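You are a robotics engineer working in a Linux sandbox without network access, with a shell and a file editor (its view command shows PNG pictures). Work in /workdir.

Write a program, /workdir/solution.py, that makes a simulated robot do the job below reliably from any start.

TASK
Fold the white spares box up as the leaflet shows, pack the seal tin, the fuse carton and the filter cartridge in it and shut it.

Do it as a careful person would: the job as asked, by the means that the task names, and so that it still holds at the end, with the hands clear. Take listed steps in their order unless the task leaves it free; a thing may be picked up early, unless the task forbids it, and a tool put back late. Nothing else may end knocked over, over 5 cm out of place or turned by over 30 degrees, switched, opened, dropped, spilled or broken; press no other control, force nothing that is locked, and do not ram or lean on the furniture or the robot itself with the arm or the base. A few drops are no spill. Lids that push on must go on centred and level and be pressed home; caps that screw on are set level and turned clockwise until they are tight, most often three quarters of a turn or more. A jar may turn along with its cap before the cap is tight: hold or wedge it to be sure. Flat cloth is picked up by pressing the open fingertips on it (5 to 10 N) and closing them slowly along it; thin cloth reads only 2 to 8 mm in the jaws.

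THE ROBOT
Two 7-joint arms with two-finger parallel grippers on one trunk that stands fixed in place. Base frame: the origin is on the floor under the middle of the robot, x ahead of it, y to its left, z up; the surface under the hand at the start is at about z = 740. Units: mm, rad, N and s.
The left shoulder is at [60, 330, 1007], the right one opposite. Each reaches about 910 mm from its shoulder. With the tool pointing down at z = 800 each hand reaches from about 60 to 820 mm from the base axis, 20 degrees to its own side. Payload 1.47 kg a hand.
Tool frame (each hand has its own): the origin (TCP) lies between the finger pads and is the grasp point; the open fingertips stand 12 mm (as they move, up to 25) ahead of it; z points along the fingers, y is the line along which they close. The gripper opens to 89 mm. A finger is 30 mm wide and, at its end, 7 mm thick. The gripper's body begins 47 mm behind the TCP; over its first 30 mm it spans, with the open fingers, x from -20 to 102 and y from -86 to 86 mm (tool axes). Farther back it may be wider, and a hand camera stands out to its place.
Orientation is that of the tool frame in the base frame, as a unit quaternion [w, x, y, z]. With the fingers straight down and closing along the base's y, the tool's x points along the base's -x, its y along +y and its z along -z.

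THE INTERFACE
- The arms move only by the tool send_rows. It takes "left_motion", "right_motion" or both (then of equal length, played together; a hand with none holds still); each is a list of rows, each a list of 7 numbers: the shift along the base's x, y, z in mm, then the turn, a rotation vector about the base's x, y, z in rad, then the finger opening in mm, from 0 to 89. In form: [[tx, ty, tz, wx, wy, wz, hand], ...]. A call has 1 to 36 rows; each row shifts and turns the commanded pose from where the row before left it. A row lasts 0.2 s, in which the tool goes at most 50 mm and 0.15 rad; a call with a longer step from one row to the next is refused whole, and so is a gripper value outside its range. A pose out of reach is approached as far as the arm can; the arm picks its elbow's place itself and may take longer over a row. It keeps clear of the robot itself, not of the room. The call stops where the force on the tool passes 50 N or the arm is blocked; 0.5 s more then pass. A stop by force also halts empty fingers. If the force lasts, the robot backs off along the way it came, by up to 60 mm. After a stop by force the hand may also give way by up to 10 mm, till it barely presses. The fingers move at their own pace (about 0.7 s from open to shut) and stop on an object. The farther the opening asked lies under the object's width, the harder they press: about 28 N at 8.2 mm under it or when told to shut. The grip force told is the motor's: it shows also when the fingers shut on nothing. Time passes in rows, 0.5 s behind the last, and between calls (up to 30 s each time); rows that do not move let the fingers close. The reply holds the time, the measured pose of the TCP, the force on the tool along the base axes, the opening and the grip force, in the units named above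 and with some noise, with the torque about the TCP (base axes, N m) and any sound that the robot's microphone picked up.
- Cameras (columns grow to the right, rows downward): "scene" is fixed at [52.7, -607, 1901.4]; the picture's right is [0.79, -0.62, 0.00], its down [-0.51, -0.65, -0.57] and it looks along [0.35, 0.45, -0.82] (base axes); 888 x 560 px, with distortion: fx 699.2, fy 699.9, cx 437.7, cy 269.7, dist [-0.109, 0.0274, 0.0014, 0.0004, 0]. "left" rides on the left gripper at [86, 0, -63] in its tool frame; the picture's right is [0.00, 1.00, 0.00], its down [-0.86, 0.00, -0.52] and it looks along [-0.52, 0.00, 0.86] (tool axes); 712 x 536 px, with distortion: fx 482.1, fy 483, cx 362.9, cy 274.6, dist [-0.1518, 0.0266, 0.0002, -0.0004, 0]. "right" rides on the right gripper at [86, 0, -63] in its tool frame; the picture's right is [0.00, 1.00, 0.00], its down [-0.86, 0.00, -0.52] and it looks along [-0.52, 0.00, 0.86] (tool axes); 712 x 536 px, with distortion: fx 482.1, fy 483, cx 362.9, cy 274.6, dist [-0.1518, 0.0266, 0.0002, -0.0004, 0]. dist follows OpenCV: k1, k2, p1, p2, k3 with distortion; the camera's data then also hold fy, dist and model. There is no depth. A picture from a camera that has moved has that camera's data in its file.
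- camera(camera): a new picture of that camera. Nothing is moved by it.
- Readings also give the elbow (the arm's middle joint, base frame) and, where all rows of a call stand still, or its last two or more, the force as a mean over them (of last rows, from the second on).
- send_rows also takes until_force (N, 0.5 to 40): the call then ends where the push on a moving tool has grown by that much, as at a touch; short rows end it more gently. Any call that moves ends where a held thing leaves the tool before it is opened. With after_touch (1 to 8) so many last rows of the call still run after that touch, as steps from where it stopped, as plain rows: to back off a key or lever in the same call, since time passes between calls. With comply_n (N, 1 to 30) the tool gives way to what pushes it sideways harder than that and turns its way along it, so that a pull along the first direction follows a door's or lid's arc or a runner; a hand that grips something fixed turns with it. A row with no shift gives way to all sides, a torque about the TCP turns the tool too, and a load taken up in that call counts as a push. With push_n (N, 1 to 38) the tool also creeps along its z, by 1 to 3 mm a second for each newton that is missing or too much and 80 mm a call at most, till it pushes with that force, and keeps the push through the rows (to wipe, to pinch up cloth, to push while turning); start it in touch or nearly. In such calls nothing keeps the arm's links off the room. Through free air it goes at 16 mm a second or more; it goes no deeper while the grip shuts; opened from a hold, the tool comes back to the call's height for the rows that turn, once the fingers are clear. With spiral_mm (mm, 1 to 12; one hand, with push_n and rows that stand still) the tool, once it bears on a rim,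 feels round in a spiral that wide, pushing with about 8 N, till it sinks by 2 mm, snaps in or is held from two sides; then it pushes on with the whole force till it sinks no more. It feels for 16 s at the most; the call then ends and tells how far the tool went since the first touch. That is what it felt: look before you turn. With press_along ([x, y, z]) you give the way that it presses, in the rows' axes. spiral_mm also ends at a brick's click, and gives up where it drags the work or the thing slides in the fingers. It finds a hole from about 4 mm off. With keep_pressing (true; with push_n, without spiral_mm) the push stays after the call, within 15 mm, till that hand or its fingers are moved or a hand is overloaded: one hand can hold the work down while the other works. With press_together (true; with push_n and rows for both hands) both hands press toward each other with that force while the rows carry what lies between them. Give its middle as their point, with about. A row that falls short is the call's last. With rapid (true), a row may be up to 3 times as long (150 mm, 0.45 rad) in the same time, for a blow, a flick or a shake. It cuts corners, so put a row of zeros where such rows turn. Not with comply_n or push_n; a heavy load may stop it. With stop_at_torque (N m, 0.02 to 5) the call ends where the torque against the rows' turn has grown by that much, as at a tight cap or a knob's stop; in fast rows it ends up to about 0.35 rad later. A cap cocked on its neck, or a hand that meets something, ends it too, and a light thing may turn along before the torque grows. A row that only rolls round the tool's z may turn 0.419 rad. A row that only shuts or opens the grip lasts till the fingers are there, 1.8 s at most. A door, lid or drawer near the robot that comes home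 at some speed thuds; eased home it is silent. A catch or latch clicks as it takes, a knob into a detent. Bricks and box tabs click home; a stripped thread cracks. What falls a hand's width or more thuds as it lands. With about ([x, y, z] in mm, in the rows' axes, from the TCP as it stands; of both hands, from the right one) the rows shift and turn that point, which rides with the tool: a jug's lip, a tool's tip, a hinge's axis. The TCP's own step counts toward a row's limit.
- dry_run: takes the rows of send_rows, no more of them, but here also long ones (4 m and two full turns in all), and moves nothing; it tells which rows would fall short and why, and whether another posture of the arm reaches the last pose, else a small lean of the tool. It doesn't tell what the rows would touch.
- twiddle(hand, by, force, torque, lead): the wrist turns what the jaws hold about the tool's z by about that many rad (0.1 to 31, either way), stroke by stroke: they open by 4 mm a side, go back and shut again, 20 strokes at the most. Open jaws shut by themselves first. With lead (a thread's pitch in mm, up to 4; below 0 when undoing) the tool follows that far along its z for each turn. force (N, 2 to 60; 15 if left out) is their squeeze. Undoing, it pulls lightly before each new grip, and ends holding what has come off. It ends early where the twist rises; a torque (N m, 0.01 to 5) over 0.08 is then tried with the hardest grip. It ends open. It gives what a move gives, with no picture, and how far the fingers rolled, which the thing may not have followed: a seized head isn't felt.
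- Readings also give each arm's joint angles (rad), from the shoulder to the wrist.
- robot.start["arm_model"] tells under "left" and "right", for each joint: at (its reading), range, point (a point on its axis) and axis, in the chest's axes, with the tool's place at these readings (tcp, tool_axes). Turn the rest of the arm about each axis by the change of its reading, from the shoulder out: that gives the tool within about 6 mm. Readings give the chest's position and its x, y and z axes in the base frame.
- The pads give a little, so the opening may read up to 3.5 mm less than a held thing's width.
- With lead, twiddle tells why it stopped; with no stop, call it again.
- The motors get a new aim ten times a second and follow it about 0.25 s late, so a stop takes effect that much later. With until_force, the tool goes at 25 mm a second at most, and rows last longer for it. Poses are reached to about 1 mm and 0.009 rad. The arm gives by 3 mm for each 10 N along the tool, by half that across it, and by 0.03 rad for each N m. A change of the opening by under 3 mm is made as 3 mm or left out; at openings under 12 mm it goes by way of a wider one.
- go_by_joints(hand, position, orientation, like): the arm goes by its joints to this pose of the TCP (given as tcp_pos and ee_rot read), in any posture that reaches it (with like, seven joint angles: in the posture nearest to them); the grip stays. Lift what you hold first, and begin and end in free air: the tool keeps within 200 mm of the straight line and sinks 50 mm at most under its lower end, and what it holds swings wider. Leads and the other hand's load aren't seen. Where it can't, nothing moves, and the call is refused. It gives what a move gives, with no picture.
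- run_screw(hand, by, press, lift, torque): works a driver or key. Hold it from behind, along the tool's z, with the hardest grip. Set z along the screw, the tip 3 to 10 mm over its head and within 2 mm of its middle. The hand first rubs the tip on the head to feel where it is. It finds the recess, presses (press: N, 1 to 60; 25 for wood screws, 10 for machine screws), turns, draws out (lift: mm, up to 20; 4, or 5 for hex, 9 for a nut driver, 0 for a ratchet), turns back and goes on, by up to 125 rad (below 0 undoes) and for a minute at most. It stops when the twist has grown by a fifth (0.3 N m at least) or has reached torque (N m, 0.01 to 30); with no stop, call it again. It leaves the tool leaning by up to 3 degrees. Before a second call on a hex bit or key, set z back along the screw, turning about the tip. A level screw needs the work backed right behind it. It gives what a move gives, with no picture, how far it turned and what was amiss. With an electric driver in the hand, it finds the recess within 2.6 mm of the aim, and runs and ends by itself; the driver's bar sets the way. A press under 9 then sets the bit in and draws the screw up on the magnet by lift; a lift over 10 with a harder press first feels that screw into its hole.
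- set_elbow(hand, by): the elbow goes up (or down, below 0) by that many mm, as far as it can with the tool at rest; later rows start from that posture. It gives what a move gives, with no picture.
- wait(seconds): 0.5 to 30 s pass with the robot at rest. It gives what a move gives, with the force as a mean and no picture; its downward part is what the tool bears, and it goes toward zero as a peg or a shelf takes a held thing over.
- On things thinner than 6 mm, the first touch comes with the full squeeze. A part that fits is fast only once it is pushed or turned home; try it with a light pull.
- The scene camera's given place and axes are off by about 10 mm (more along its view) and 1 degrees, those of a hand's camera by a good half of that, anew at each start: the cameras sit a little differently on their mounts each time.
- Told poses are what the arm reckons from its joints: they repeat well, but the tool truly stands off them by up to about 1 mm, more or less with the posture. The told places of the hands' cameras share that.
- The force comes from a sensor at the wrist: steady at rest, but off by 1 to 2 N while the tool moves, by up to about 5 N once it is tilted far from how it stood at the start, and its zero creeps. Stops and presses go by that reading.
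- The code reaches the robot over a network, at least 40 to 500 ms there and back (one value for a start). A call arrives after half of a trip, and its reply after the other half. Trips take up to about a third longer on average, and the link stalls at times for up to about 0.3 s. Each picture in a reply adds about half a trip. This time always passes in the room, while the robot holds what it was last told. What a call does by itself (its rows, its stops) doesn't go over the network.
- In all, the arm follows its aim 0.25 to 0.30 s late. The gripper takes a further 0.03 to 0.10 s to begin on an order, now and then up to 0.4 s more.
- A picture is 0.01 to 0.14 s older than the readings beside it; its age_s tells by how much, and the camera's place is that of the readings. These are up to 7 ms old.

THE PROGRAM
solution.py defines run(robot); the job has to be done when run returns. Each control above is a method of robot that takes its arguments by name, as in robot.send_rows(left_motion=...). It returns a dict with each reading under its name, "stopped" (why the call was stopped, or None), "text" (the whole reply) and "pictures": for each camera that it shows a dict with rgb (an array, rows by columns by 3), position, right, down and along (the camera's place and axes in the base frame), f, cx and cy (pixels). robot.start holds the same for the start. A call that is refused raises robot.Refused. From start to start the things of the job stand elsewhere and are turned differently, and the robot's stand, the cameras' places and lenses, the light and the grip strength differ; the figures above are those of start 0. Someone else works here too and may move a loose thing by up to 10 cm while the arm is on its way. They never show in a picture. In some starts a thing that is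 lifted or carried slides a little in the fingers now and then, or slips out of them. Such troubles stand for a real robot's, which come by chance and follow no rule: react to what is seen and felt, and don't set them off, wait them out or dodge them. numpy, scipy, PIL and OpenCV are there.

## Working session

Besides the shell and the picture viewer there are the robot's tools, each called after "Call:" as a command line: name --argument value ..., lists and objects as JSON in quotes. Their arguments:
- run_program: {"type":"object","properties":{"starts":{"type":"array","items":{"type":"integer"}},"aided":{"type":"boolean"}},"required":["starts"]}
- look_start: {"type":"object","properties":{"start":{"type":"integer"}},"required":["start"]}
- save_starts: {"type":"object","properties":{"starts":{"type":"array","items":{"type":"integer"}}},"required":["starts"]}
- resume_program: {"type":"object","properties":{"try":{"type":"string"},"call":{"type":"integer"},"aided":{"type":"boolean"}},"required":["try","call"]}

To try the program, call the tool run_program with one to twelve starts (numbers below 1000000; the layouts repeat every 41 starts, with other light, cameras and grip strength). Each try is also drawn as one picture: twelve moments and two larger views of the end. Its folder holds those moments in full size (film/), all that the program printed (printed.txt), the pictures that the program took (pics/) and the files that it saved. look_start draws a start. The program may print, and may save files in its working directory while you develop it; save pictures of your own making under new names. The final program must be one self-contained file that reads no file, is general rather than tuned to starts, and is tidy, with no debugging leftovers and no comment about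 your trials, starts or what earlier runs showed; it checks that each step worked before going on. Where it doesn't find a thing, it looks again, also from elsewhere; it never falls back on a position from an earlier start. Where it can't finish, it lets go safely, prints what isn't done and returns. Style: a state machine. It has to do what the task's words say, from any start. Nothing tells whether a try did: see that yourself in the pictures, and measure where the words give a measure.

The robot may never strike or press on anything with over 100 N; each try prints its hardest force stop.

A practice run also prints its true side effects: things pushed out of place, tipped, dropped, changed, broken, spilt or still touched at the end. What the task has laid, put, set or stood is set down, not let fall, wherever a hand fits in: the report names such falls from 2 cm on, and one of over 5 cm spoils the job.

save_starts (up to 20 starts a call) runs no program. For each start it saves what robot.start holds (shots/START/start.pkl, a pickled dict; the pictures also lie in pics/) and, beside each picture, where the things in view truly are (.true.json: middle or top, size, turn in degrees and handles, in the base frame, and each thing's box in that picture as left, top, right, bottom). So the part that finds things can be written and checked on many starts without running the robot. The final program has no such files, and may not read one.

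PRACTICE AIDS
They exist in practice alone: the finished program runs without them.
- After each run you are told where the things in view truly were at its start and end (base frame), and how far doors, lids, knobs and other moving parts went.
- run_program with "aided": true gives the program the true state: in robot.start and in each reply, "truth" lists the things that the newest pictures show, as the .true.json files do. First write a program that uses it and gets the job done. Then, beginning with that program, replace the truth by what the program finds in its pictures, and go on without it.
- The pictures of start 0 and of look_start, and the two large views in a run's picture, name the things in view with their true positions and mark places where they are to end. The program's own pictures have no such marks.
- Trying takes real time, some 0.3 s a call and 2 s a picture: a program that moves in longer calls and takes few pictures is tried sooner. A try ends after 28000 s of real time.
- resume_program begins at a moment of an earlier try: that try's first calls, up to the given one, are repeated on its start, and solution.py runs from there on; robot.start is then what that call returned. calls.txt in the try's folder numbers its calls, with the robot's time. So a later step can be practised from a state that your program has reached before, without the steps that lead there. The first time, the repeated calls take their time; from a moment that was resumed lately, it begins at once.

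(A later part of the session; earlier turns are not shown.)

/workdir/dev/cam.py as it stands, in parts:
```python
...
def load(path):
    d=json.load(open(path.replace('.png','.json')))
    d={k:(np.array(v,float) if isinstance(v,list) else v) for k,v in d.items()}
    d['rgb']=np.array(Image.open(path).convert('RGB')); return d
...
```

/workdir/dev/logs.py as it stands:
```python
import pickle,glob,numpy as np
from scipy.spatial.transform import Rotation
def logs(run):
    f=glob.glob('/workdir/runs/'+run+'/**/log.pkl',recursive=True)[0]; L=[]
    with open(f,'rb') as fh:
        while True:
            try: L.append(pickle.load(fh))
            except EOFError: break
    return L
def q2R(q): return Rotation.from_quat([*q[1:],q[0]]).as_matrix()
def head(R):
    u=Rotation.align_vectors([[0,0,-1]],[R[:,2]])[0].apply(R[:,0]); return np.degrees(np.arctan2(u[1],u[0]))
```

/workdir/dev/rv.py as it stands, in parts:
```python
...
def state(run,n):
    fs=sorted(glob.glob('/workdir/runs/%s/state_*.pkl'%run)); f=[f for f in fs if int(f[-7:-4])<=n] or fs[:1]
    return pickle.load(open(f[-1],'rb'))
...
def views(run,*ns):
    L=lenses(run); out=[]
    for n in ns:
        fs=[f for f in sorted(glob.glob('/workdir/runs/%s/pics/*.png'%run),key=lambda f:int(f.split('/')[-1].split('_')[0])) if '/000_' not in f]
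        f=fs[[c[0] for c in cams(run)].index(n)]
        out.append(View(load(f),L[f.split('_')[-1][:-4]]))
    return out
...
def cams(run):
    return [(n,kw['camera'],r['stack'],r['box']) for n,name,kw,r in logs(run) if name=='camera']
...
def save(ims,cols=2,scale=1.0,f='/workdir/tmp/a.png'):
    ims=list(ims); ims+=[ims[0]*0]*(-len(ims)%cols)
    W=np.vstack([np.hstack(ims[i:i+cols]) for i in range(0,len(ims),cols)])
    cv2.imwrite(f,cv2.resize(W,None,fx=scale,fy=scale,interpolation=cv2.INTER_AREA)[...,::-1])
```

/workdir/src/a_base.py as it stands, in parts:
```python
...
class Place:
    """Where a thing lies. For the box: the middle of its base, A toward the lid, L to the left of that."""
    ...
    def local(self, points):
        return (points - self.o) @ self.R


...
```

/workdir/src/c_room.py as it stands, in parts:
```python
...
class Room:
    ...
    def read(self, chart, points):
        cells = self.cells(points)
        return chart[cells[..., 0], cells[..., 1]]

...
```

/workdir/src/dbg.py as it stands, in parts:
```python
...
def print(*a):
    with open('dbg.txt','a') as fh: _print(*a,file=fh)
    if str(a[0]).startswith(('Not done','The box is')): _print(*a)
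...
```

```bash
cd /workdir && cat dev/sum.sh && dev/sum.sh 063 70 170 | grep -v "^inspect_tray.* err -\?[0-2],-\?[0-2]," | cut -c1-150
```

```text
#!/bin/bash
# dev/sum.sh RUNNUMBER [maxlines]
for d in /workdir/runs/$1_*; do echo "== $(basename $d)"; grep -v '^plan' $d/dbg.txt | cut -c1-${3:-170} | head -${2:-40}; done
== 063_start0
survey #13 t32 err 0,0,0.1 @449,150,6
raise_sides #47 t103  LBE=-11 LFE=-11 LS=78 RBE=-9 RFE=-9 RS=78 @450,152,6
fold_ears #86 t191  LBE=82 LFE=82 LS=79 RBE=81 RFE=82 RS=79 @450,151,6
raise_front #115 t250  FW=41 IW=15 LS=77 RS=77 WT=32 @451,152,6
   heard #139 click, click ['press_tabs', 'shift']
roll_front #141 t308  FW=89 IW=94 LFE=90 LS=89 RFE=90 RS=89 WT=85 @450,152,6
pack #160 t342  
pack #166 t356  FW=90
Trouble in pack: the fuse carton slipped out of the fingers
pack #187 t401  
pack #197 t421  
Trouble in pack: the filter cartridge came down on something
pack #220 t465  
Trouble in pack: the filter cartridge came down on something
pack #243 t510  
Trouble in pack: the filter cartridge came down on something
pack #266 t554  
Trouble in pack: the filter cartridge came down on something
Giving up at pack.
Not done: packing the spares, shutting the lid.
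== 063_start1
survey #13 t29 err 1,-0,-0.1 @456,159,-14
drag #24 t49  @474,141,-2
raise_sides #62 t119  LBE=-9 LFE=-9 LS=77 RBE=-8 RFE=-8 RS=77 @476,143,-2
fold_ears #102 t201  LBE=80 LFE=81 LS=78 RBE=82 RFE=81 @477,143,-2
raise_front #130 t249  @478,142,-2
Trouble in raise_front: the finger found no edge to bear on
raise_front #160 t299  @480,141,-2
Trouble in raise_front: the finger found no edge to bear on
raise_front #192 t352  LS=77 @482,141,-2
Trouble in raise_front: the finger found no edge to bear on
Giving up at raise_front.
Not done: folding the box, packing the spares, shutting the lid.
== 063_start2
survey #13 t29 err -1,-1,0.4 @550,147,-9
drag #25 t49  @464,160,-4
drag #42 t74  @443,159,-2
raise_sides #79 t138  LBE=-10 LFE=-10 LS=78 RBE=-7 RFE=-7 RS=76 @445,161,-2
fold_ears #119 t219  LBE=82 LFE=80 RBE=81 RFE=81 @444,160,-2
raise_front #148 t272  FW=40 IW=7 LS=76 RS=75 WT=37 @445,160,-2
   heard #168 click, click ['press_tabs', 'press']
roll_front #174 t326  FW=89 IW=90 LFE=90 LS=89 RFE=90 RS=89 WT=89 @444,160,-2
pack #193 t360  
pack #206 t380  
pack #218 t401  
pack #218 t401  
turn_tray #225 t418  IW=92 WT=88 @456,21,90
inspect_lid #230 t423 err 1,2,0.1 
crease #261 t490  LLW=89 LF=50 RLW=90 @458,21,90
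inspect_lid #268 t499 err 0,1,0.5 
raise_lid #278 t521  BW=19 FW=90 IW=95 lid=3 WT=84 @458,23,90
close_lid #288 t548  BW=90 LBE=90 lid=57 LF=49 RBE=90 RFE=91 @460,24,91
tuck_lid #302 t572  BW=88 lid=92 LF=86 RFE=90 RLW=89 WT=86 @460,21,90
inspect_shut #309 t581 err 0,0,0.4 
The box is folded, packed and shut.
== 063_start3
survey #13 t30 err -2,0,0.0 @635,233,-157
make_room #23 t53  
Trouble in inspect_tray: the right hand cannot reach there
Trouble in inspect_tray: the right hand cannot reach there
Trouble in inspect_tray: the right hand cannot reach there
Trouble in inspect_tray: the right hand cannot reach there
Trouble in inspect_tray: the right hand cannot reach there
Giving up at inspect_tray.
Not done: folding the box, packing the spares, shutting the lid.
== 063_start5
survey #13 t30 err -0,0,0.3 @455,99,-8
drag #25 t53  @469,99,-3
make_room #40 t77  
raise_sides #79 t149  LBE=-10 LFE=-10 LS=78 RBE=-8 RFE=-8 RS=76 @471,101,-3
fold_ears #119 t232  LBE=82 LFE=82 RBE=80 RFE=79 RS=77 @472,101,-2
raise_front #150 t294  FW=40 IW=10 LBE=81 LS=77 RS=74 WT=35 @474,101,-2
   heard #170 click, click ['press_tabs', 'press']
roll_front #175 t343  FW=90 IW=86 LBE=82 LFE=90 LS=91 RFE=90 RS=90 WT=93 @469,103,-1
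pack #193 t378  
pack #206 t399  
pack #218 t421  
pack #218 t421  
turn_tray #225 t438  IW=87 WT=92 @454,-8,91
inspect_lid #230 t444 err -1,1,-0.3 
crease #260 t513  LF=48 RLW=90 @455,-8,91
inspect_lid #267 t525 err -1,1,0.1 
crease #279 t552  @456,-8,91
inspect_lid #286 t561 err -0,1,-0.1 @455,-8,91
crease #299 t590  LBE=81 LLW=89 @456,-8,90
inspect_lid #306 t599 err -1,1,0.1 @456,-9,90
raise_lid #316 t622  BW=18 FW=89 IW=94 LBE=82 LS=89 lid=8 RS=89 WT=85 @455,-6,91
close_lid #325 t649  BW=90 FW=90 LBE=90 lid=57 RBE=90 @456,-6,91
tuck_lid #339 t674  BW=88 lid=92 LF=86 RLW=89 WT=86 @456,-9,90
inspect_shut #346 t684 err -2,1,0.0 
The box is folded, packed and shut.
== 063_start9
survey #15 t36 err -0,2,-0.2 @577,-41,46
drag #28 t60  @526,56,11
drag #46 t90  @515,75,2
raise_sides #84 t164  LBE=-8 LFE=-8 LS=77 RBE=-10 RFE=-10 RS=78 @516,75,2
fold_ears #125 t251  LBE=81 LFE=82 LS=78 RBE=81 RFE=81 @517,74,2
Trouble in inspect_tray: it found no way there; nothing moved
raise_front #158 t322  FW=40 IW=30 LFE=82 LS=76 RS=77 WT=12 @520,74,2
roll_front #173 t355  FW=91 IW=130 LBE=83 LFE=90 LS=92 RBE=84 RFE=90 RS=92 WT=40 @514,73,3 TILT1
Trouble in roll_front: the inner wall did not come down
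   heard #177 thud ['back_off', 'travel']
Trouble in inspect_tray: the box is not where it was left
   heard #214 click, click ['press_tabs', 'shift']
roll_front #216 t448  FW=89 IW=92 LBE=79 LFE=90 LS=89 RBE=81 RFE=90 RS=89 WT=87 @477,-79,-23
pack #234 t482  
pack #248 t514  
pack #260 t537  
pack #260 t537  
turn_tray #267 t555  FW=90 IW=94 WT=85 @482,-49,90
inspect_lid #272 t561 err 0,2,0.2 
turn_tray #279 t576  IW=96 WT=83 @481,-49,90
inspect_lid #284 t581 err 1,2,0.5 
crease #316 t657  LF=48 RBE=80 RLW=90 @482,-49,90
inspect_lid #323 t667 err 1,2,1.0 
crease #338 t702  
inspect_lid #345 t715 err 1,3,1.0 @482,-50,90
crease #360 t750  @483,-49,90
inspect_lid #367 t762 err 0,2,0.9 
Giving up at crease.
Not done: shutting the lid.
```

```bash
cd /workdir && echo S1; python dev/log.py 063_start1 108 160 | cut -c1-150; echo S9;  python dev/log.py 063_start9 285 340 | cut -c1-150
```

```text
S1
110 t219 raise_front.travel |l 33,-1,25 f=1,-0,2 w0.0 |r -155,0,27 f=-0,0,0 w45.4   | 
113 t221 hold.shift |l 33,-0,11 f=1,0,1 w0.0   | 
114 t222 hold.press |l 33,-1,3 f=-8,5,27 w0.0   | @478,142,-2
115 t223 hold.press |l 33,-1,3 f=3,0,24 w0.0   | 
116 t224 crease_front.lift_flap |r -157,-0,6 f=-0,0,0 w45.4   | 
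117 t227 lift_flap.lower |r -156,0,1 f=-0,0,0 w45.4 STOP  | 
118 t229 crease_front.lift_flap |r -154,0,0 f=-11,-3,6 w47.5   | 
119 t230 bear_on.shift |r -154,0,0 f=-10,-2,5 w47.2   | 
120 t231 bear_on.shift |r -154,0,0 f=-9,-3,5 w47.2   | 
121 t234 lift_flap.roll_up |r -131,-0,44 f=0,0,1 w45.4   | 
122 t235 crease_front.fold_over |r -155,0,8 f=-0,1,0 w45.4   | 
123 t239 crease_front.fold_over |r -92,-0,45 f=-0,1,1 w29.5   | 
124 t241 raise_front.crease_front |r -97,0,8 f=-0,0,0 w64.8   | 
125 t243 raise_front.crease_front |r -98,1,5 f=-1,-1,6 w65.5   | 
126 t244 crease_front.shift |r -93,2,5 f=-5,-0,7 w66.2   | 
127 t245 bear_on.shift |r -90,3,5 f=-5,0,7 w66.2   | 
128 t246 bear_on.shift |r -87,3,5 f=-5,0,7 w66.2   | 
129 t248 bear_on.shift |r -84,2,5 f=-4,1,6 w65.9   | 
130 t249 bear_on.shift |r -80,2,5 f=-4,0,6 w66.2   | 
131 t250 back_off.release |l 32,-0,14 f=1,0,1 w0.0   | @479,142,-2
132 t255 back_off.travel |l -111,273,359 f=-0,0,0 w88.9 |r -81,-570,355 f=0,1,1 w87.5   | 
133 t256 back_off.settle |l -112,273,358 f=-0,0,-0 w88.9   | 
134 t258 back_off.settle |r -82,-567,358 f=-0,0,0 w87.5   | 
135 t261 look.travel |l -83,94,342 f=-1,0,-0 w88.9 |r -76,-96,340 f=1,1,1 w87.5   | 
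136 t262 look.settle |l -84,93,341 f=-1,0,-0 w88.9   | 
137 t263 look.settle |r -76,-96,340 f=1,1,1 w87.5   | 
140 t269 raise_front.travel |l 31,-0,24 f=1,-0,1 w0.0 |r -156,1,28 f=-0,1,0 w45.4   | 
143 t270 hold.shift |l 32,-0,12 f=1,0,1 w0.0   | 
144 t272 hold.press |l 32,-0,3 f=-7,4,27 w0.0   | @480,141,-2
145 t273 hold.press |l 32,-0,3 f=1,-0,25 w0.0   | 
146 t274 crease_front.lift_flap |r -156,0,5 f=-0,1,0 w45.4   | 
147 t277 lift_flap.lower |r -157,-0,1 f=-0,0,-0 w45.4 STOP  | 
148 t278 crease_front.lift_flap |r -154,1,1 f=-12,-2,5 w47.9   | 
149 t280 bear_on.shift |r -154,1,1 f=-10,-2,5 w47.5   | 
150 t280 bear_on.shift |r -155,0,1 f=-9,-1,4 w47.2   | 
151 t283 lift_flap.roll_up |r -130,-1,45 f=0,1,1 w45.4   | 
152 t285 crease_front.fold_over |r -154,-0,8 f=-0,1,0 w45.4   | 
153 t289 crease_front.fold_over |r -92,0,45 f=0,1,1 w29.9   | 
154 t291 raise_front.crease_front |r -97,-0,9 f=-0,1,0 w65.2   | 
155 t293 raise_front.crease_front |r -97,0,6 f=-0,-1,5 w65.5   | 
156 t294 crease_front.shift |r -91,2,5 f=-3,1,5 w65.9   | 
157 t295 bear_on.shift |r -87,2,5 f=-3,1,5 w65.9   | 
158 t296 bear_on.shift |r -83,2,5 f=-4,1,5 w65.9   | 
159 t298 bear_on.shift |r -80,1,5 f=-4,1,5 w66.2   | 
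160 t299 bear_on.shift |r -75,1,5 f=-3,1,5 w65.9   | 
S9
285 t586 crease.travel |l 191,105,27 f=0,0,0 w44.9 |r 136,-1,26 f=0,-1,1 w55.7   | 
286 t587 hold.shift |r 134,0,12 f=0,-1,1 w55.7   | 
287 t589 hold.press |r 135,-1,10 f=-7,6,26 w59.1   | @481,-48,90 tin@448,-64,13
288 t590 hold.press |r 135,0,10 f=1,0,22 w58.0   | 
289 t591 stand_up.lift_flap |l 191,104,6 f=0,0,0 w44.9   | RBE=80
290 t594 lift_flap.lower |l 191,104,2 f=0,0,0 w44.9 STOP  | cart@517,-64,13
291 t596 stand_up.lift_flap |l 191,103,1 f=2,21,16 w49.9   | 
292 t597 bear_on.shift |l 191,103,1 f=2,15,13 w48.8   | 
293 t599 bear_on.shift |l 191,104,1 f=1,11,9 w47.6   | 
294 t601 lift_flap.roll_up |l 191,83,41 f=0,-0,-0 w44.9   | @482,-48,90
295 t603 stand_up.fold_over |l 191,103,7 f=0,0,0 w44.9   | 
296 t609 stand_up.fold_over |l 191,42,29 f=0,0,-0 w13.6   | 
297 t612 stand_up.fold_over |l 191,32,11 f=0,-0,0 w13.6   | 
298 t615 crease.stand_up |l 191,76,60 f=0,-0,0 w45.5   | 
299 t617 crease.travel |l 191,-104,27 f=-0,0,0 w45.5   | 
300 t618 stand_up.lift_flap |l 190,-103,6 f=0,0,-0 w45.5   | 
301 t620 lift_flap.lower |l 191,-104,3 f=0,0,1 w45.5 STOP  | 
302 t622 stand_up.lift_flap |l 192,-96,4 f=-1,-9,-0 w47.6   | RLW=2 cart@517,-63,13
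303 t625 lift_flap.roll_up |l 192,-83,39 f=1,-7,3 w47.1   | RLW=46 @482,-48,91 tin@449,-64,13 cart@482,-15,13 cart@518,-63,13
304 t627 stand_up.fold_over |l 191,-102,8 f=0,0,0 w45.5   | RLW=19
305 t631 stand_up.fold_over |l 192,-43,30 f=1,-2,1 w14.5   | RLW=140
306 t634 stand_up.fold_over |l 191,-33,13 f=-0,-2,4 w14.0   | RLW=172
307 t636 crease.stand_up |l 191,-75,60 f=0,0,0 w44.9   | RLW=90
308 t640 crease.travel |l 264,-1,27 f=0,0,0 w44.9   | 
309 t641 crease_tuck.lift_flap |l 265,0,5 f=1,0,0 w44.9   | 
310 t643 lift_flap.lower |l 265,1,3 f=0,0,0 w44.9 STOP  | @483,-48,91
311 t645 crease_tuck.lift_flap |l 259,-0,3 f=12,3,6 w47.6   | @482,-48,91
312 t646 bear_on.shift |l 259,-0,2 f=11,3,6 w47.1   | 
313 t649 lift_flap.roll_up |l 246,-1,37 f=11,2,6 w46.7   | LF=44 @482,-49,90 tin@449,-65,13 cart@482,-17,13 cart@517,-65,13
314 t651 crease_tuck.fold_over |l 263,0,8 f=0,0,0 w44.9   | LF=18
315 t655 crease_tuck.fold_over |l 219,-1,37 f=4,-1,0 w38.4   | LF=95 cart@518,-65,13
316 t657 crease.crease_tuck |l 248,1,76 f=0,0,0 w45.3   | LF=48
317 t658 travel.release |r 134,0,17 f=1,-1,1 w55.7 STOP  | tin@448,-66,13 cart@481,-17,13 cart@517,-65,13
318 t660 travel.release |r 140,-4,34 f=1,-1,1 w55.7   | 
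319 t663 look.travel |l 202,35,346 f=1,0,0 w88.8 |r -31,36,346 f=1,-0,1 w88.8   | 
320 t666 look.settle |l 201,34,347 f=0,0,0 w88.8   | 
321 t667 look.settle |r -31,36,347 f=1,-1,1 w88.8   | 
324 t672 crease.travel |l 191,104,27 f=0,0,0 w45.3 |r 135,-1,25 f=1,-1,1 w55.2   | 
325 t673 hold.shift |r 136,-0,12 f=1,-1,1 w55.2   | 
326 t675 hold.press |r 136,-1,10 f=-6,5,25 w58.9   | tin@448,-65,13 cart@482,-17,13
327 t676 hold.press |r 136,-0,10 f=1,2,23 w58.0   | 
328 t678 hold.press |r 136,0,10 f=0,1,26 w58.9   | 
329 t679 stand_up.lift_flap |l 191,104,6 f=0,0,0 w45.3   | tin@449,-65,13
330 t681 lift_flap.lower |l 191,104,2 f=0,0,0 w45.3 STOP  | 
331 t684 stand_up.lift_flap |l 190,102,1 f=3,21,16 w50.4   | 
332 t685 bear_on.shift |l 190,102,1 f=3,15,14 w49.2   | 
333 t686 bear_on.shift |l 190,103,1 f=2,11,9 w48.3   | 
334 t689 lift_flap.roll_up |l 191,82,40 f=0,0,-0 w45.3   | 
335 t691 stand_up.fold_over |l 190,103,7 f=-0,0,-0 w45.3   | 
336 t697 stand_up.fold_over |l 191,42,29 f=0,0,-0 w14.5   | cart@518,-65,13
337 t700 stand_up.fold_over |l 190,32,12 f=0,0,-0 w14.5   | 
338 t702 crease.stand_up |l 191,76,59 f=0,0,-0 w44.4   | 
339 t704 travel.release |r 135,0,11 f=2,-1,3 w55.7 STOP  | @482,-50,90 tin@449,-66,13 cart@517,-65,13
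340 t705 travel.release |r 139,-5,33 f=1,-0,0 w55.2   | 
```

```bash
cd /workdir && cat > dev/flaps.py <<'E'
# dev/flaps.py RUN... : pad heights and forces in lift_flap / crease_front
import sys; sys.path.insert(0,'/workdir/dev')
from logs import *
import glob
for pat in sys.argv[1:]:
  for d in sorted(glob.glob('/workdir/runs/%s*'%pat)):
    run=d.split('/')[-1]; print('==',run); line=''; T={}
    for n,name,kw,r in logs(run):
        st=r['stack']
        for t in r.get('truth',[]): T[t['name']]=t
        if name!='send_rows' or not ('lift_flap' in st or (len(st)>1 and 'crease_front' in st and 'fold_over' not in st)):
            if line: print(line); line=''
            continue
        h='left' if 'left_motion' in kw else 'right'
        Q=q2R(r[h+'_ee_rot']); w=r[h+'_width']; mid=r[h+'_tcp_pos']+Q[:,2]*np.interp(w,[0,10,30,50,70,89],[24.6,25,24.9,22.8,19,12.1])
        if not line:
            out=-Q[:,2]*(1,1,0); out/=np.linalg.norm(out); f0=np.array(r[h+'_wrist_force']); p0=None
            line='%d %s %s %4.0f:'%(n,h[0],st[0][:8],np.degrees(np.arctan2(out[1],out[0])))
        pad=mid+Q[:,1]*np.sign(Q[:,1]@out)*w/2
        if p0 is None: p0=pad
        f=np.array(r[h+'_wrist_force'])-f0
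        line+=' %s[%.1f z%.1f f%.0f,%.0f]'%(st[-1][0],(pad-p0)@out,pad[2]-740,f@out,f[2])
E
python dev/flaps.py 063_start0 063_start1 063_start5 063_start9 | cut -c1-230
```

```text
== 063_start0
21 r raise_si  -86: l[0.0 z4.2 f0,0] l[-0.8 z0.5 f0,0] l[-7.9 z0.4 f8,4] s[-7.7 z0.4 f10,6] r[-20.8 z32.8 f12,5]
38 l raise_si   96: l[0.0 z4.1 f0,0] l[0.5 z0.6 f-0,1] l[-5.3 z0.4 f12,3] s[-5.3 z0.5 f11,3] s[-5.3 z0.6 f9,3] r[-21.1 z36.8 f11,6]
100 r raise_fr -173: l[0.0 z3.9 f0,0] l[-0.3 z0.7 f-0,1] l[-5.5 z0.5 f8,5] r[-21.1 z37.5 f11,7]
106 r raise_fr -175: c[0.0 z5.6 f0,0] c[0.5 z2.0 f1,2] s[-8.2 z1.8 f2,3] s[-8.5 z1.3 f5,3] s[-8.7 z1.3 f6,4] s[-8.8 z1.1 f8,4] r[-27.7 z37.3 f5,2]
115 r raise_fr -174: c[0.0 z100.6 f0,0]
== 063_start1
37 r raise_si  -90: l[0.0 z4.1 f0,0] l[0.7 z0.3 f-0,0] l[-7.0 z0.1 f8,5] s[-7.0 z0.0 f9,6] r[-20.4 z32.7 f12,7]
55 l raise_si   87: l[0.0 z3.8 f0,0] l[-1.5 z0.7 f0,1] l[-6.6 z0.6 f10,2] r[-21.6 z36.1 f11,6]
116 r raise_fr  178: l[0.0 z4.0 f0,0] l[-0.7 z-1.4 f-0,-0] l[-2.2 z-1.6 f11,5] s[-2.3 z-1.6 f10,5] s[-2.2 z-1.6 f9,5] r[-27.6 z36.9 f-0,0]
124 r raise_fr  179: c[0.0 z5.3 f0,0] c[0.9 z2.1 f1,6] s[-4.1 z2.6 f4,7] s[-6.9 z2.6 f4,7] s[-10.1 z2.5 f4,7] s[-13.0 z2.4 f4,6] s[-17.1 z2.3 f4,6]
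146 r raise_fr  178: l[0.0 z3.2 f0,0] l[0.2 z-0.7 f0,-0] l[-1.0 z-0.4 f12,5] s[-1.0 z-0.5 f10,5] s[-0.9 z-0.4 f9,4] r[-27.5 z38.3 f-0,1]
154 r raise_fr  178: c[0.0 z6.4 f0,0] c[-0.0 z2.8 f0,4] s[-6.1 z2.5 f3,5] s[-10.2 z2.8 f3,5] s[-14.0 z2.3 f4,5] s[-16.4 z2.5 f4,5] s[-21.5 z2.6 f3,4]
177 r raise_fr  178: l[0.0 z3.6 f0,0] l[1.5 z-0.2 f1,-0] l[1.2 z-0.4 f14,4] s[1.4 z-0.4 f12,5] s[1.5 z-0.4 f9,4] s[1.5 z-0.4 f8,3] r[-24.9 z41.7 f0,0]
186 r raise_fr  174: c[0.0 z6.0 f0,0] c[0.1 z2.7 f-0,4] s[-6.5 z2.5 f2,4] s[-10.4 z2.6 f2,5] s[-15.8 z2.6 f2,5] s[-19.5 z2.6 f2,5] s[-23.4 z2.7 f3,5]
== 063_start5
53 r raise_si  -95: l[0.0 z3.1 f0,0] l[0.5 z0.5 f0,0] l[-6.6 z0.1 f9,5] s[-6.8 z0.0 f9,6] r[-20.5 z33.4 f13,6]
71 l raise_si   86: l[0.0 z4.6 f0,0] l[-0.4 z0.3 f-0,-0] l[-6.1 z0.3 f12,4] s[-6.1 z0.3 f11,4] r[-21.2 z35.7 f11,7]
133 r raise_fr  176: l[0.0 z3.8 f0,0] l[0.2 z-1.2 f0,0] l[-7.6 z-1.4 f6,4] s[-7.6 z-1.4 f7,5] r[-8.3 z6.4 f2,-0] r[-22.9 z35.3 f10,5]
141 r raise_fr -180: c[0.0 z6.2 f0,0] c[0.2 z0.4 f1,3] s[-8.2 z0.3 f2,4] s[-11.5 z0.4 f2,2] s[-11.5 z0.4 f5,3] s[-11.5 z0.3 f6,4] r[-29.3 z33.4 f4,1]
150 r raise_fr  179: c[0.0 z101.6 f0,0]
236 l crease -178: l[0.0 z3.8 f0,0] l[0.0 z0.7 f0,0] l[-9.4 z0.3 f10,15] r[-26.7 z28.6 f-0,0]
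245 l crease   -1: l[0.0 z3.3 f0,0] l[0.0 z0.7 f-0,1] l[-5.7 z2.0 f9,0] r[-20.4 z31.2 f6,3]
254 l crease   90: l[0.0 z4.7 f0,0] l[-0.1 z0.4 f-1,0] l[-5.3 z0.3 f11,3] r[-17.9 z29.1 f12,7]
272 l crease  179: l[0.0 z3.3 f0,0] l[0.6 z0.5 f1,-0] l[-9.2 z0.4 f10,12] r[-27.1 z28.7 f0,-1]
292 l crease -174: l[0.0 z3.2 f0,0] l[0.3 z0.7 f1,0] l[-8.5 z0.4 f10,11] r[-20.4 z27.2 f11,4]
== 063_start9
59 r raise_si  -87: l[0.0 z4.4 f0,0] l[0.3 z0.9 f0,0] l[-6.3 z0.6 f9,4] s[-6.4 z0.7 f10,5] r[-19.9 z34.1 f13,6]
76 l raise_si   97: l[0.0 z4.1 f0,0] l[-0.1 z0.2 f-0,0] l[-7.8 z0.1 f8,5] s[-7.7 z0.1 f10,5] r[-21.9 z33.7 f12,6]
143 r raise_fr -178: l[0.0 z4.8 f0,0] l[-0.3 z-0.9 f0,0] l[-6.7 z-1.2 f8,5] r[-7.3 z7.2 f1,0] r[-23.7 z36.7 f11,6]
150 r raise_fr -178: c[0.0 z7.9 f0,0] c[-0.2 z1.1 f-0,-0] s[-9.8 z0.6 f-0,-1] s[-10.0 z0.5 f1,-1] s[-9.8 z0.6 f3,-0] r[-30.9 z37.6 f-1,-3]
158 r raise_fr -177: c[0.0 z100.3 f0,0]
289 l crease -180: l[0.0 z3.9 f0,0] l[0.6 z0.3 f0,0] l[1.3 z-0.5 f21,16] s[1.3 z-0.7 f15,13] s[1.5 z-0.6 f11,9] r[-21.9 z33.9 f-0,-0]
300 l crease    1: l[0.0 z3.8 f0,0] l[0.5 z1.0 f0,1] l[-6.4 z2.2 f10,-0] r[-20.7 z32.4 f8,3]
309 l crease   89: l[0.0 z3.2 f0,0] l[-0.4 z0.9 f-0,0] l[-4.7 z0.8 f12,6] s[-4.9 z0.8 f10,5] r[-18.8 z30.6 f10,6]
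329 l crease -176: l[0.0 z4.0 f0,0] l[0.2 z0.3 f-0,-0] l[0.6 z-0.7 f20,16] s[0.4 z-0.9 f15,13] s[0.7 z-0.7 f10,9] r[-22.3 z33.6 f-0,-0]
350 l crease -178: l[0.0 z3.7 f0,0] l[-0.5 z0.4 f-0,0] l[0.5 z-1.1 f21,14] s[0.3 z-1.0 f13,9] s[0.4 z-1.0 f13,11] s[0.8 z-1.1 f10,8] r[-21.4 z34.9 f-0,-0]
```

```bash
cd /workdir && python - <<'E'
import pickle,glob
for d in sorted(glob.glob('runs/063*')): print(d,pickle.load(open(d+'/room.pkl','rb'))[1])
exec(open('/workdir/dev/rv.py').read())
for run in('063_start1','063_start9'): print([(c[0],c[1],c[2][0]) for c in cams(run)][-22:])
a=views('063_start1',142)[0]; b=views('063_start9',322)[0]
save([a.rgb.clip(0,255).astype(np.uint8),b.rgb.clip(0,255).astype(np.uint8)])
E
```

```text
runs/063_start0 256.0
runs/063_start1 308.0
runs/063_start2 256.0
runs/063_start3 356.0
runs/063_start5 304.0
runs/063_start9 352.0
[(49, 'left', 'raise_sides'), (50, 'right', 'raise_sides'), (68, 'left', 'inspect_tray'), (69, 'right', 'inspect_tray'), (71, 'left', 'fold_ears'), (72, 'right', 'fold_ears'), (88, 'left', 'fold_ears'), (89, 'right', 'fold_ears'), (108, 'left', 'inspect_tray'), (109, 'right', 'inspect_tray'), (111, 'left', 'raise_front'), (112, 'right', 'raise_front'), (138, 'left', 'inspect_tray'), (139, 'right', 'inspect_tray'), (141, 'left', 'raise_front'), (142, 'right', 'raise_front'), (168, 'left', 'inspect_tray'), (169, 'right', 'inspect_tray'), (171, 'left', 'raise_front'), (172, 'right', 'raise_front'), (201, 'left', 'inspect_tray'), (202, 'right', 'inspect_tray')]
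[(228, 'left', 'pack'), (233, 'right', 'pack'), (234, 'left', 'pack'), (236, 'right', 'pack'), (242, 'left', 'pack'), (247, 'right', 'pack'), (248, 'left', 'pack'), (250, 'right', 'pack'), (255, 'left', 'pack'), (260, 'right', 'pack'), (262, 'left', 'turn_tray'), (271, 'left', 'inspect_lid'), (272, 'right', 'inspect_lid'), (274, 'left', 'turn_tray'), (283, 'left', 'inspect_lid'), (284, 'right', 'inspect_lid'), (322, 'left', 'inspect_lid'), (323, 'right', 'inspect_lid'), (344, 'left', 'inspect_lid'), (345, 'right', 'inspect_lid'), (366, 'left', 'inspect_lid'), (367, 'right', 'inspect_lid')]
```

View /workdir/tmp/a.png

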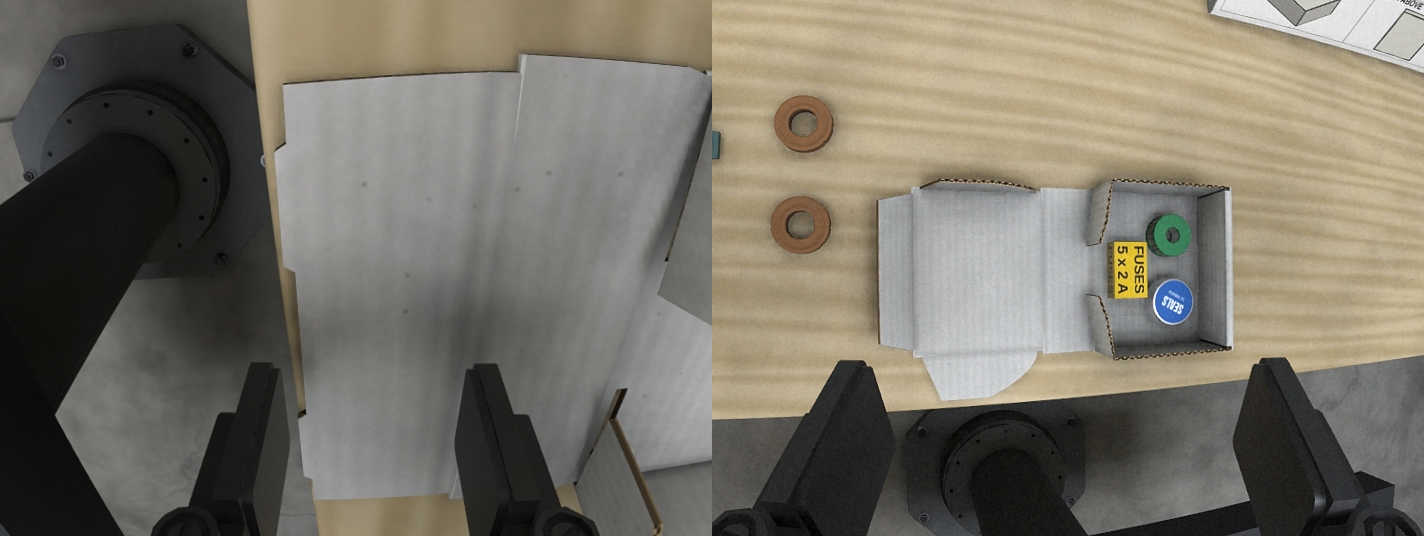

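```bash
cd /workdir && echo S9; python dev/log.py 063_start9 143 182 | cut -c1-170; echo S5; python dev/log.py 063_start5 135 142 | cut -c1-170; echo S0;  python dev/log.py 063_start0 147 222 | cut -c1-170
```

```text
S9
143 t288 crease_front.lift_flap |r -157,-0,7 f=1,1,0 w44.9   | 
144 t290 lift_flap.lower |r -156,-1,1 f=1,0,0 w44.9 STOP  | 
145 t292 crease_front.lift_flap |r -149,0,1 f=-8,-1,5 w46.5   | 
146 t294 lift_flap.roll_up |r -149,0,10 f=-1,1,0 w45.3 STOP  | FW=3 IW=1 WT=2 @519,74,2
147 t297 lift_flap.roll_up |r -133,1,43 f=-10,-3,6 w47.1   | IW=27 WT=20 @520,74,2
148 t299 crease_front.fold_over |r -154,-0,7 f=1,0,0 w44.9   | IW=9 WT=5
149 t303 crease_front.fold_over |r -94,0,45 f=-4,-0,1 w30.8   | FW=41 IW=14 WT=14
150 t305 raise_front.crease_front |r -99,0,11 f=-4,-1,5 w66.5   | FW=7 IW=36 WT=26
151 t307 raise_front.crease_front |r -98,1,4 f=-4,0,4 w66.5   | IW=44
152 t308 crease_front.shift |r -89,1,3 f=-4,0,4 w66.0   | IW=58
153 t310 bear_on.shift |r -89,1,3 f=-6,0,4 w66.5   | IW=59
154 t310 bear_on.shift |r -88,1,3 f=-8,-0,4 w67.2   | 
155 t314 crease_front.roll_up |r -69,0,47 f=-4,1,1 w66.0   | FW=47 IW=30 WT=14
156 t316 crease_front.fold_over |r -99,-0,11 f=-2,1,2 w65.5   | FW=9 IW=42 WT=15
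157 t320 crease_front.fold_over |r -37,-1,57 f=-2,-0,1 w65.5   | FW=85 IW=30 LFE=88 LS=76 RFE=88 RS=77 WT=12
158 t322 raise_front.crease_front |r -96,-1,111 f=1,0,0 w65.1   | FW=40 LFE=82 RFE=81
159 t324 travel.release |l 33,0,10 f=-1,-0,-0 w0.0   | @517,75,2
160 t328 look.travel |l -75,96,340 f=-0,-0,-0 w88.8 |r -84,-93,341 f=0,0,1 w88.8   | 
161 t330 look.settle |l -75,97,340 f=-0,0,0 w88.8   | 
162 t331 look.settle |r -85,-93,341 f=1,0,1 w88.8   | 
165 t337 roll_front.travel |l 67,0,79 f=-1,-0,-0 w88.8 |r -160,-24,99 f=1,0,0 w58.9   | 
167 t339 roll_front.hold_sides |l 68,-1,60 f=-1,-0,0 w88.8   | 
168 t341 roll_front.hold_sides |l 69,-0,50 f=-1,0,1 w66.5   | LBE=80 LS=86 RBE=80 RS=84
169 t343 hold_sides.press |l 70,0,43 f=-1,1,7 w68.3   | FW=38 LFE=88 LS=92 RFE=87 RS=91 TILT1
170 t344 roll_front.roll_inner_wall |r -160,-25,61 f=0,-0,0 w58.9   | RBE=79 RFE=88 RS=92
171 t349 roll_front.roll_inner_wall |r -50,-25,54 f=-1,1,3 w62.3   | FW=90 IW=54 LBE=82 LFE=90 RBE=82 RFE=90 WT=24
172 t352 roll_front.roll_inner_wall |r -54,-25,20 f=-1,-0,4 w30.8   | FW=89 IW=120 LBE=83 RBE=83 WT=27 @518,75,2
173 t355 roll_front.roll_inner_wall |r -63,-25,10 f=-1,-0,0 w16.8   | FW=91 IW=130 RBE=84 WT=40 @514,73,3 TILT1
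174 t357 back_off.release |l 68,-1,41 f=-1,-0,2 w69.9 STOP  | IW=125 RBE=85 WT=52 @518,73,2
175 t358 back_off.release |l 70,-1,44 f=0,-0,2 w69.9   | IW=122 LBE=82 RBE=84 WT=57
176 t360 let_go.shift |r -63,-25,10 f=2,0,0 w25.5   | FW=89 IW=118 LBE=76 RBE=79 WT=43 @513,73,2
177 t364 back_off.travel |l -126,351,357 f=-0,-0,-0 w87.6 |r -165,-489,359 f=1,-0,0 w88.3  thud | RS=78 @477,-77,-23 cart@748,-227,10
178 t365 back_off.settle |l -125,350,359 f=-1,-0,-0 w87.6   | 
179 t370 back_off.settle |r -164,-489,359 f=0,-0,1 w88.3   | 
180 t374 look.travel |l -77,96,340 f=-0,0,-0 w87.6 |r -85,-92,340 f=1,-0,1 w88.3   | FW=50 IW=72 LFE=82 LS=78 RFE=82 WT=27
181 t375 look.settle |l -76,96,339 f=-0,-0,-0 w87.6   | 
182 t376 look.settle |r -85,-93,341 f=1,0,0 w88.3   | 
S5
135 t263 crease_front.lift_flap |r -147,-0,1 f=-6,-2,4 w45.9   | 
136 t264 bear_on.shift |r -147,-0,0 f=-7,-2,5 w46.2   | 
137 t266 lift_flap.roll_up |r -147,-0,9 f=-2,1,-0 w44.9 STOP  | FW=3 IW=1 WT=2
138 t268 lift_flap.roll_up |r -133,1,42 f=-10,-2,5 w46.9   | IW=23 WT=22
139 t270 crease_front.fold_over |r -153,0,8 f=0,0,0 w44.5   | IW=7 WT=6
140 t274 crease_front.fold_over |r -93,1,46 f=-3,-0,1 w30.3   | FW=10 IW=24 WT=73
141 t277 raise_front.crease_front |r -96,-0,9 f=-1,0,1 w65.3   | FW=2 IW=15 WT=53
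142 t278 raise_front.crease_front |r -96,-0,3 f=-3,0,4 w65.3   | IW=16 WT=55
S0
147 t323 take.travel |l 25,225,359 f=1,-1,-0 w88.5 |r 78,-205,80 f=0,0,1 w73.3   | 
150 t325 pack.take |r 76,-205,29 f=-0,0,0 w62.4   | 
151 t327 take.lower |r 76,-206,9 f=0,0,0 w62.4   | 
152 t329 take.shift |r 77,-206,7 f=0,0,0 w48.8   | tin@551,-43,10
153 t333 pack.carry |r -14,33,70 f=0,-0,0 w48.8   | tin@435,185,73
155 t335 set_down.carry |r -15,33,35 f=-0,0,1 w48.8   | tin@434,185,38
156 t338 set_down.lower |r -14,33,10 f=0,0,1 w48.8 STOP  | tin@435,185,13
157 t340 set_down.shift |r -14,33,12 f=0,0,0 w56.9   | 
158 t342 pack.set_down |r -15,33,101 f=0,-0,0 w88.9   | 
161 t346 take.travel |l 25,225,358 f=1,-1,-0 w88.5 |r -42,-266,81 f=0,0,0 w80.0   | 
163 t348 pack.take |r -43,-268,29 f=0,0,0 w67.9   | 
164 t350 take.lower |r -42,-268,9 f=0,0,0 w67.9   | 
165 t352 take.shift |r -42,-269,7 f=0,-0,1 w56.2   | cart@438,-119,10
166 t356 pack.carry |r 35,-2,69 f=0,0,0 w46.8 STOP  | FW=90 cart@451,139,23
167 t361 back_off.travel |l -46,274,358 f=-0,-1,-0 w88.5 |r -137,-561,359 f=0,0,1 w88.9   | 
168 t362 back_off.settle |l -45,274,358 f=-0,-1,-0 w88.9   | 
169 t364 back_off.settle |r -137,-561,359 f=-0,0,1 w88.9   | 
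170 t368 look.travel |l -70,98,340 f=0,-1,-1 w88.5 |r -91,-90,341 f=0,1,1 w88.9   | 
171 t369 look.settle |l -70,98,340 f=0,-1,-1 w88.5   | 
172 t370 look.settle |r -91,-90,341 f=-0,1,1 w88.9   | 
175 t374 take.travel |l 25,225,358 f=0,-1,-0 w88.9 |r -42,-268,82 f=0,0,0 w80.0   | 
178 t379 search.travel |l -45,274,359 f=-0,-1,-0 w88.5 |r -49,-268,329 f=0,0,0 w88.9   | 
180 t385 search.travel |l -45,274,359 f=-0,-1,-0 w88.5 |r -75,-508,329 f=0,-0,1 w88.9   | 
182 t391 search.travel |l -45,274,359 f=-0,-1,-0 w88.5 |r -73,-487,329 f=1,0,1 w88.9   | 
184 t395 search.travel |l 2,188,330 f=-1,-1,-0 w88.5 |r -137,-561,359 f=1,0,1 w88.9   | 
186 t401 search.travel |l -12,68,329 f=-0,-1,-0 w88.9 |r -137,-561,359 f=0,0,1 w88.9   | 
188 t405 take.travel |l 24,225,358 f=1,-1,-0 w88.9 |r 18,-368,80 f=0,0,0 w69.4   | 
190 t408 pack.take |r 18,-369,29 f=0,0,1 w55.8   | 
191 t410 take.lower |r 18,-369,9 f=0,0,0 w55.8   | 
192 t411 take.shift |r 19,-369,7 f=0,0,1 w42.1   | cart@510,-212,10
193 t416 pack.carry |r -18,-38,71 f=1,0,0 w42.1   | cart@438,114,74
195 t418 set_down.carry |r -17,-36,40 f=-1,-2,9 w42.1   | tin@435,186,13 cart@451,140,23 cart@438,115,43
196 t419 set_down.lower |r -17,-36,39 f=1,0,2 w42.1 STOP  | tin@435,187,13 cart@451,140,24
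197 t421 set_down.lower |r -18,-37,39 f=0,0,1 w42.1 STOP  | cart@451,140,23 cart@437,114,43
198 t425 put_back.carry |r 18,-370,71 f=1,0,1 w42.1   | cart@510,-213,75
199 t426 set_down.carry |r 18,-369,34 f=1,0,1 w42.1   | cart@509,-212,38
200 t430 set_down.lower |r 18,-369,6 f=1,0,1 w42.1 STOP  | cart@510,-213,10
201 t431 set_down.shift |r 18,-369,8 f=1,0,1 w51.1   | 
202 t433 put_back.set_down |r 19,-369,102 f=1,0,1 w88.9   | 
203 t436 back_off.travel |l -45,274,359 f=-0,-1,-0 w88.9 |r -138,-561,358 f=1,0,1 w88.9   | 
204 t438 back_off.settle |l -45,274,359 f=-0,-1,-0 w88.5   | 
205 t439 back_off.settle |r -136,-562,359 f=0,1,1 w88.9   | 
206 t443 look.travel |l -70,97,339 f=0,-1,-0 w88.9 |r -90,-90,341 f=0,1,1 w88.9   | 
207 t444 look.settle |l -69,98,340 f=0,-1,-0 w88.9   | 
208 t445 look.settle |r -90,-91,341 f=1,1,1 w88.9   | 
211 t449 take.travel |l 24,225,357 f=1,-1,-0 w88.9 |r 20,-364,78 f=1,0,1 w67.9   | 
213 t452 pack.take |r 18,-369,29 f=0,1,1 w56.2   | 
214 t453 take.lower |r 18,-369,9 f=1,0,1 w56.2   | 
215 t456 take.shift |r 18,-369,7 f=1,0,1 w41.7   | cart@510,-212,10
216 t460 pack.carry |r -14,-35,71 f=1,0,1 w41.7   | cart@441,117,74
218 t462 set_down.carry |r -13,-34,40 f=-1,-2,9 w42.1   | tin@436,189,13 cart@452,142,23 cart@442,117,43
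219 t463 set_down.lower |r -13,-36,40 f=0,-0,2 w42.1 STOP  | tin@437,189,13 cart@453,142,23 cart@442,116,43
220 t465 set_down.lower |r -13,-35,40 f=0,-0,2 w42.1 STOP  | tin@437,190,13 cart@441,117,43
221 t469 put_back.carry |r 18,-371,71 f=0,0,0 w42.1   | cart@509,-213,73
222 t470 set_down.carry |r 18,-370,34 f=1,0,0 w42.1   | cart@509,-212,37
```

```bash
cd /workdir && python - <<'E'
exec(open('/workdir/dev/rv.py').read())
run='063_start0'
for n in(166,187,220):
    S=state(run,n); b=Place(*S['box']); print(n,{k:(np.round(b.local(Place(*v).o)[:2]),round(v[2])) for k,v in S['spares'].items()})
print([(c[0],c[1],c[2][-2]) for c in cams(run) if 166<c[0]<200])
V=views(run,173,174,187,194)
save([v.rgb.clip(0,255).astype(np.uint8) for v in V])
E
```

```text
166 {'seal tin': (array([-14.,  33.]), 96), 'fuse carton': (array([ -43., -268.]), 130), 'filter cartridge': (array([  20., -362.]), 0)}
187 {'seal tin': (array([-13.,  37.]), 0), 'fuse carton': (array([ -2., -11.]), 102), 'filter cartridge': (array([  18., -369.]), 0)}
220 {'seal tin': (array([-11.,  35.]), 0), 'fuse carton': (array([ 2., -8.]), 100), 'filter cartridge': (array([  19., -370.]), 0)}
[(173, 'left', 'look'), (174, 'right', 'look'), (176, 'right', 'revisit'), (177, 'left', 'revisit'), (179, 'right', 'search'), (181, 'right', 'search'), (183, 'right', 'search'), (185, 'left', 'search'), (187, 'left', 'search'), (189, 'right', 'revisit'), (194, 'left', '<genexpr>')]
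```

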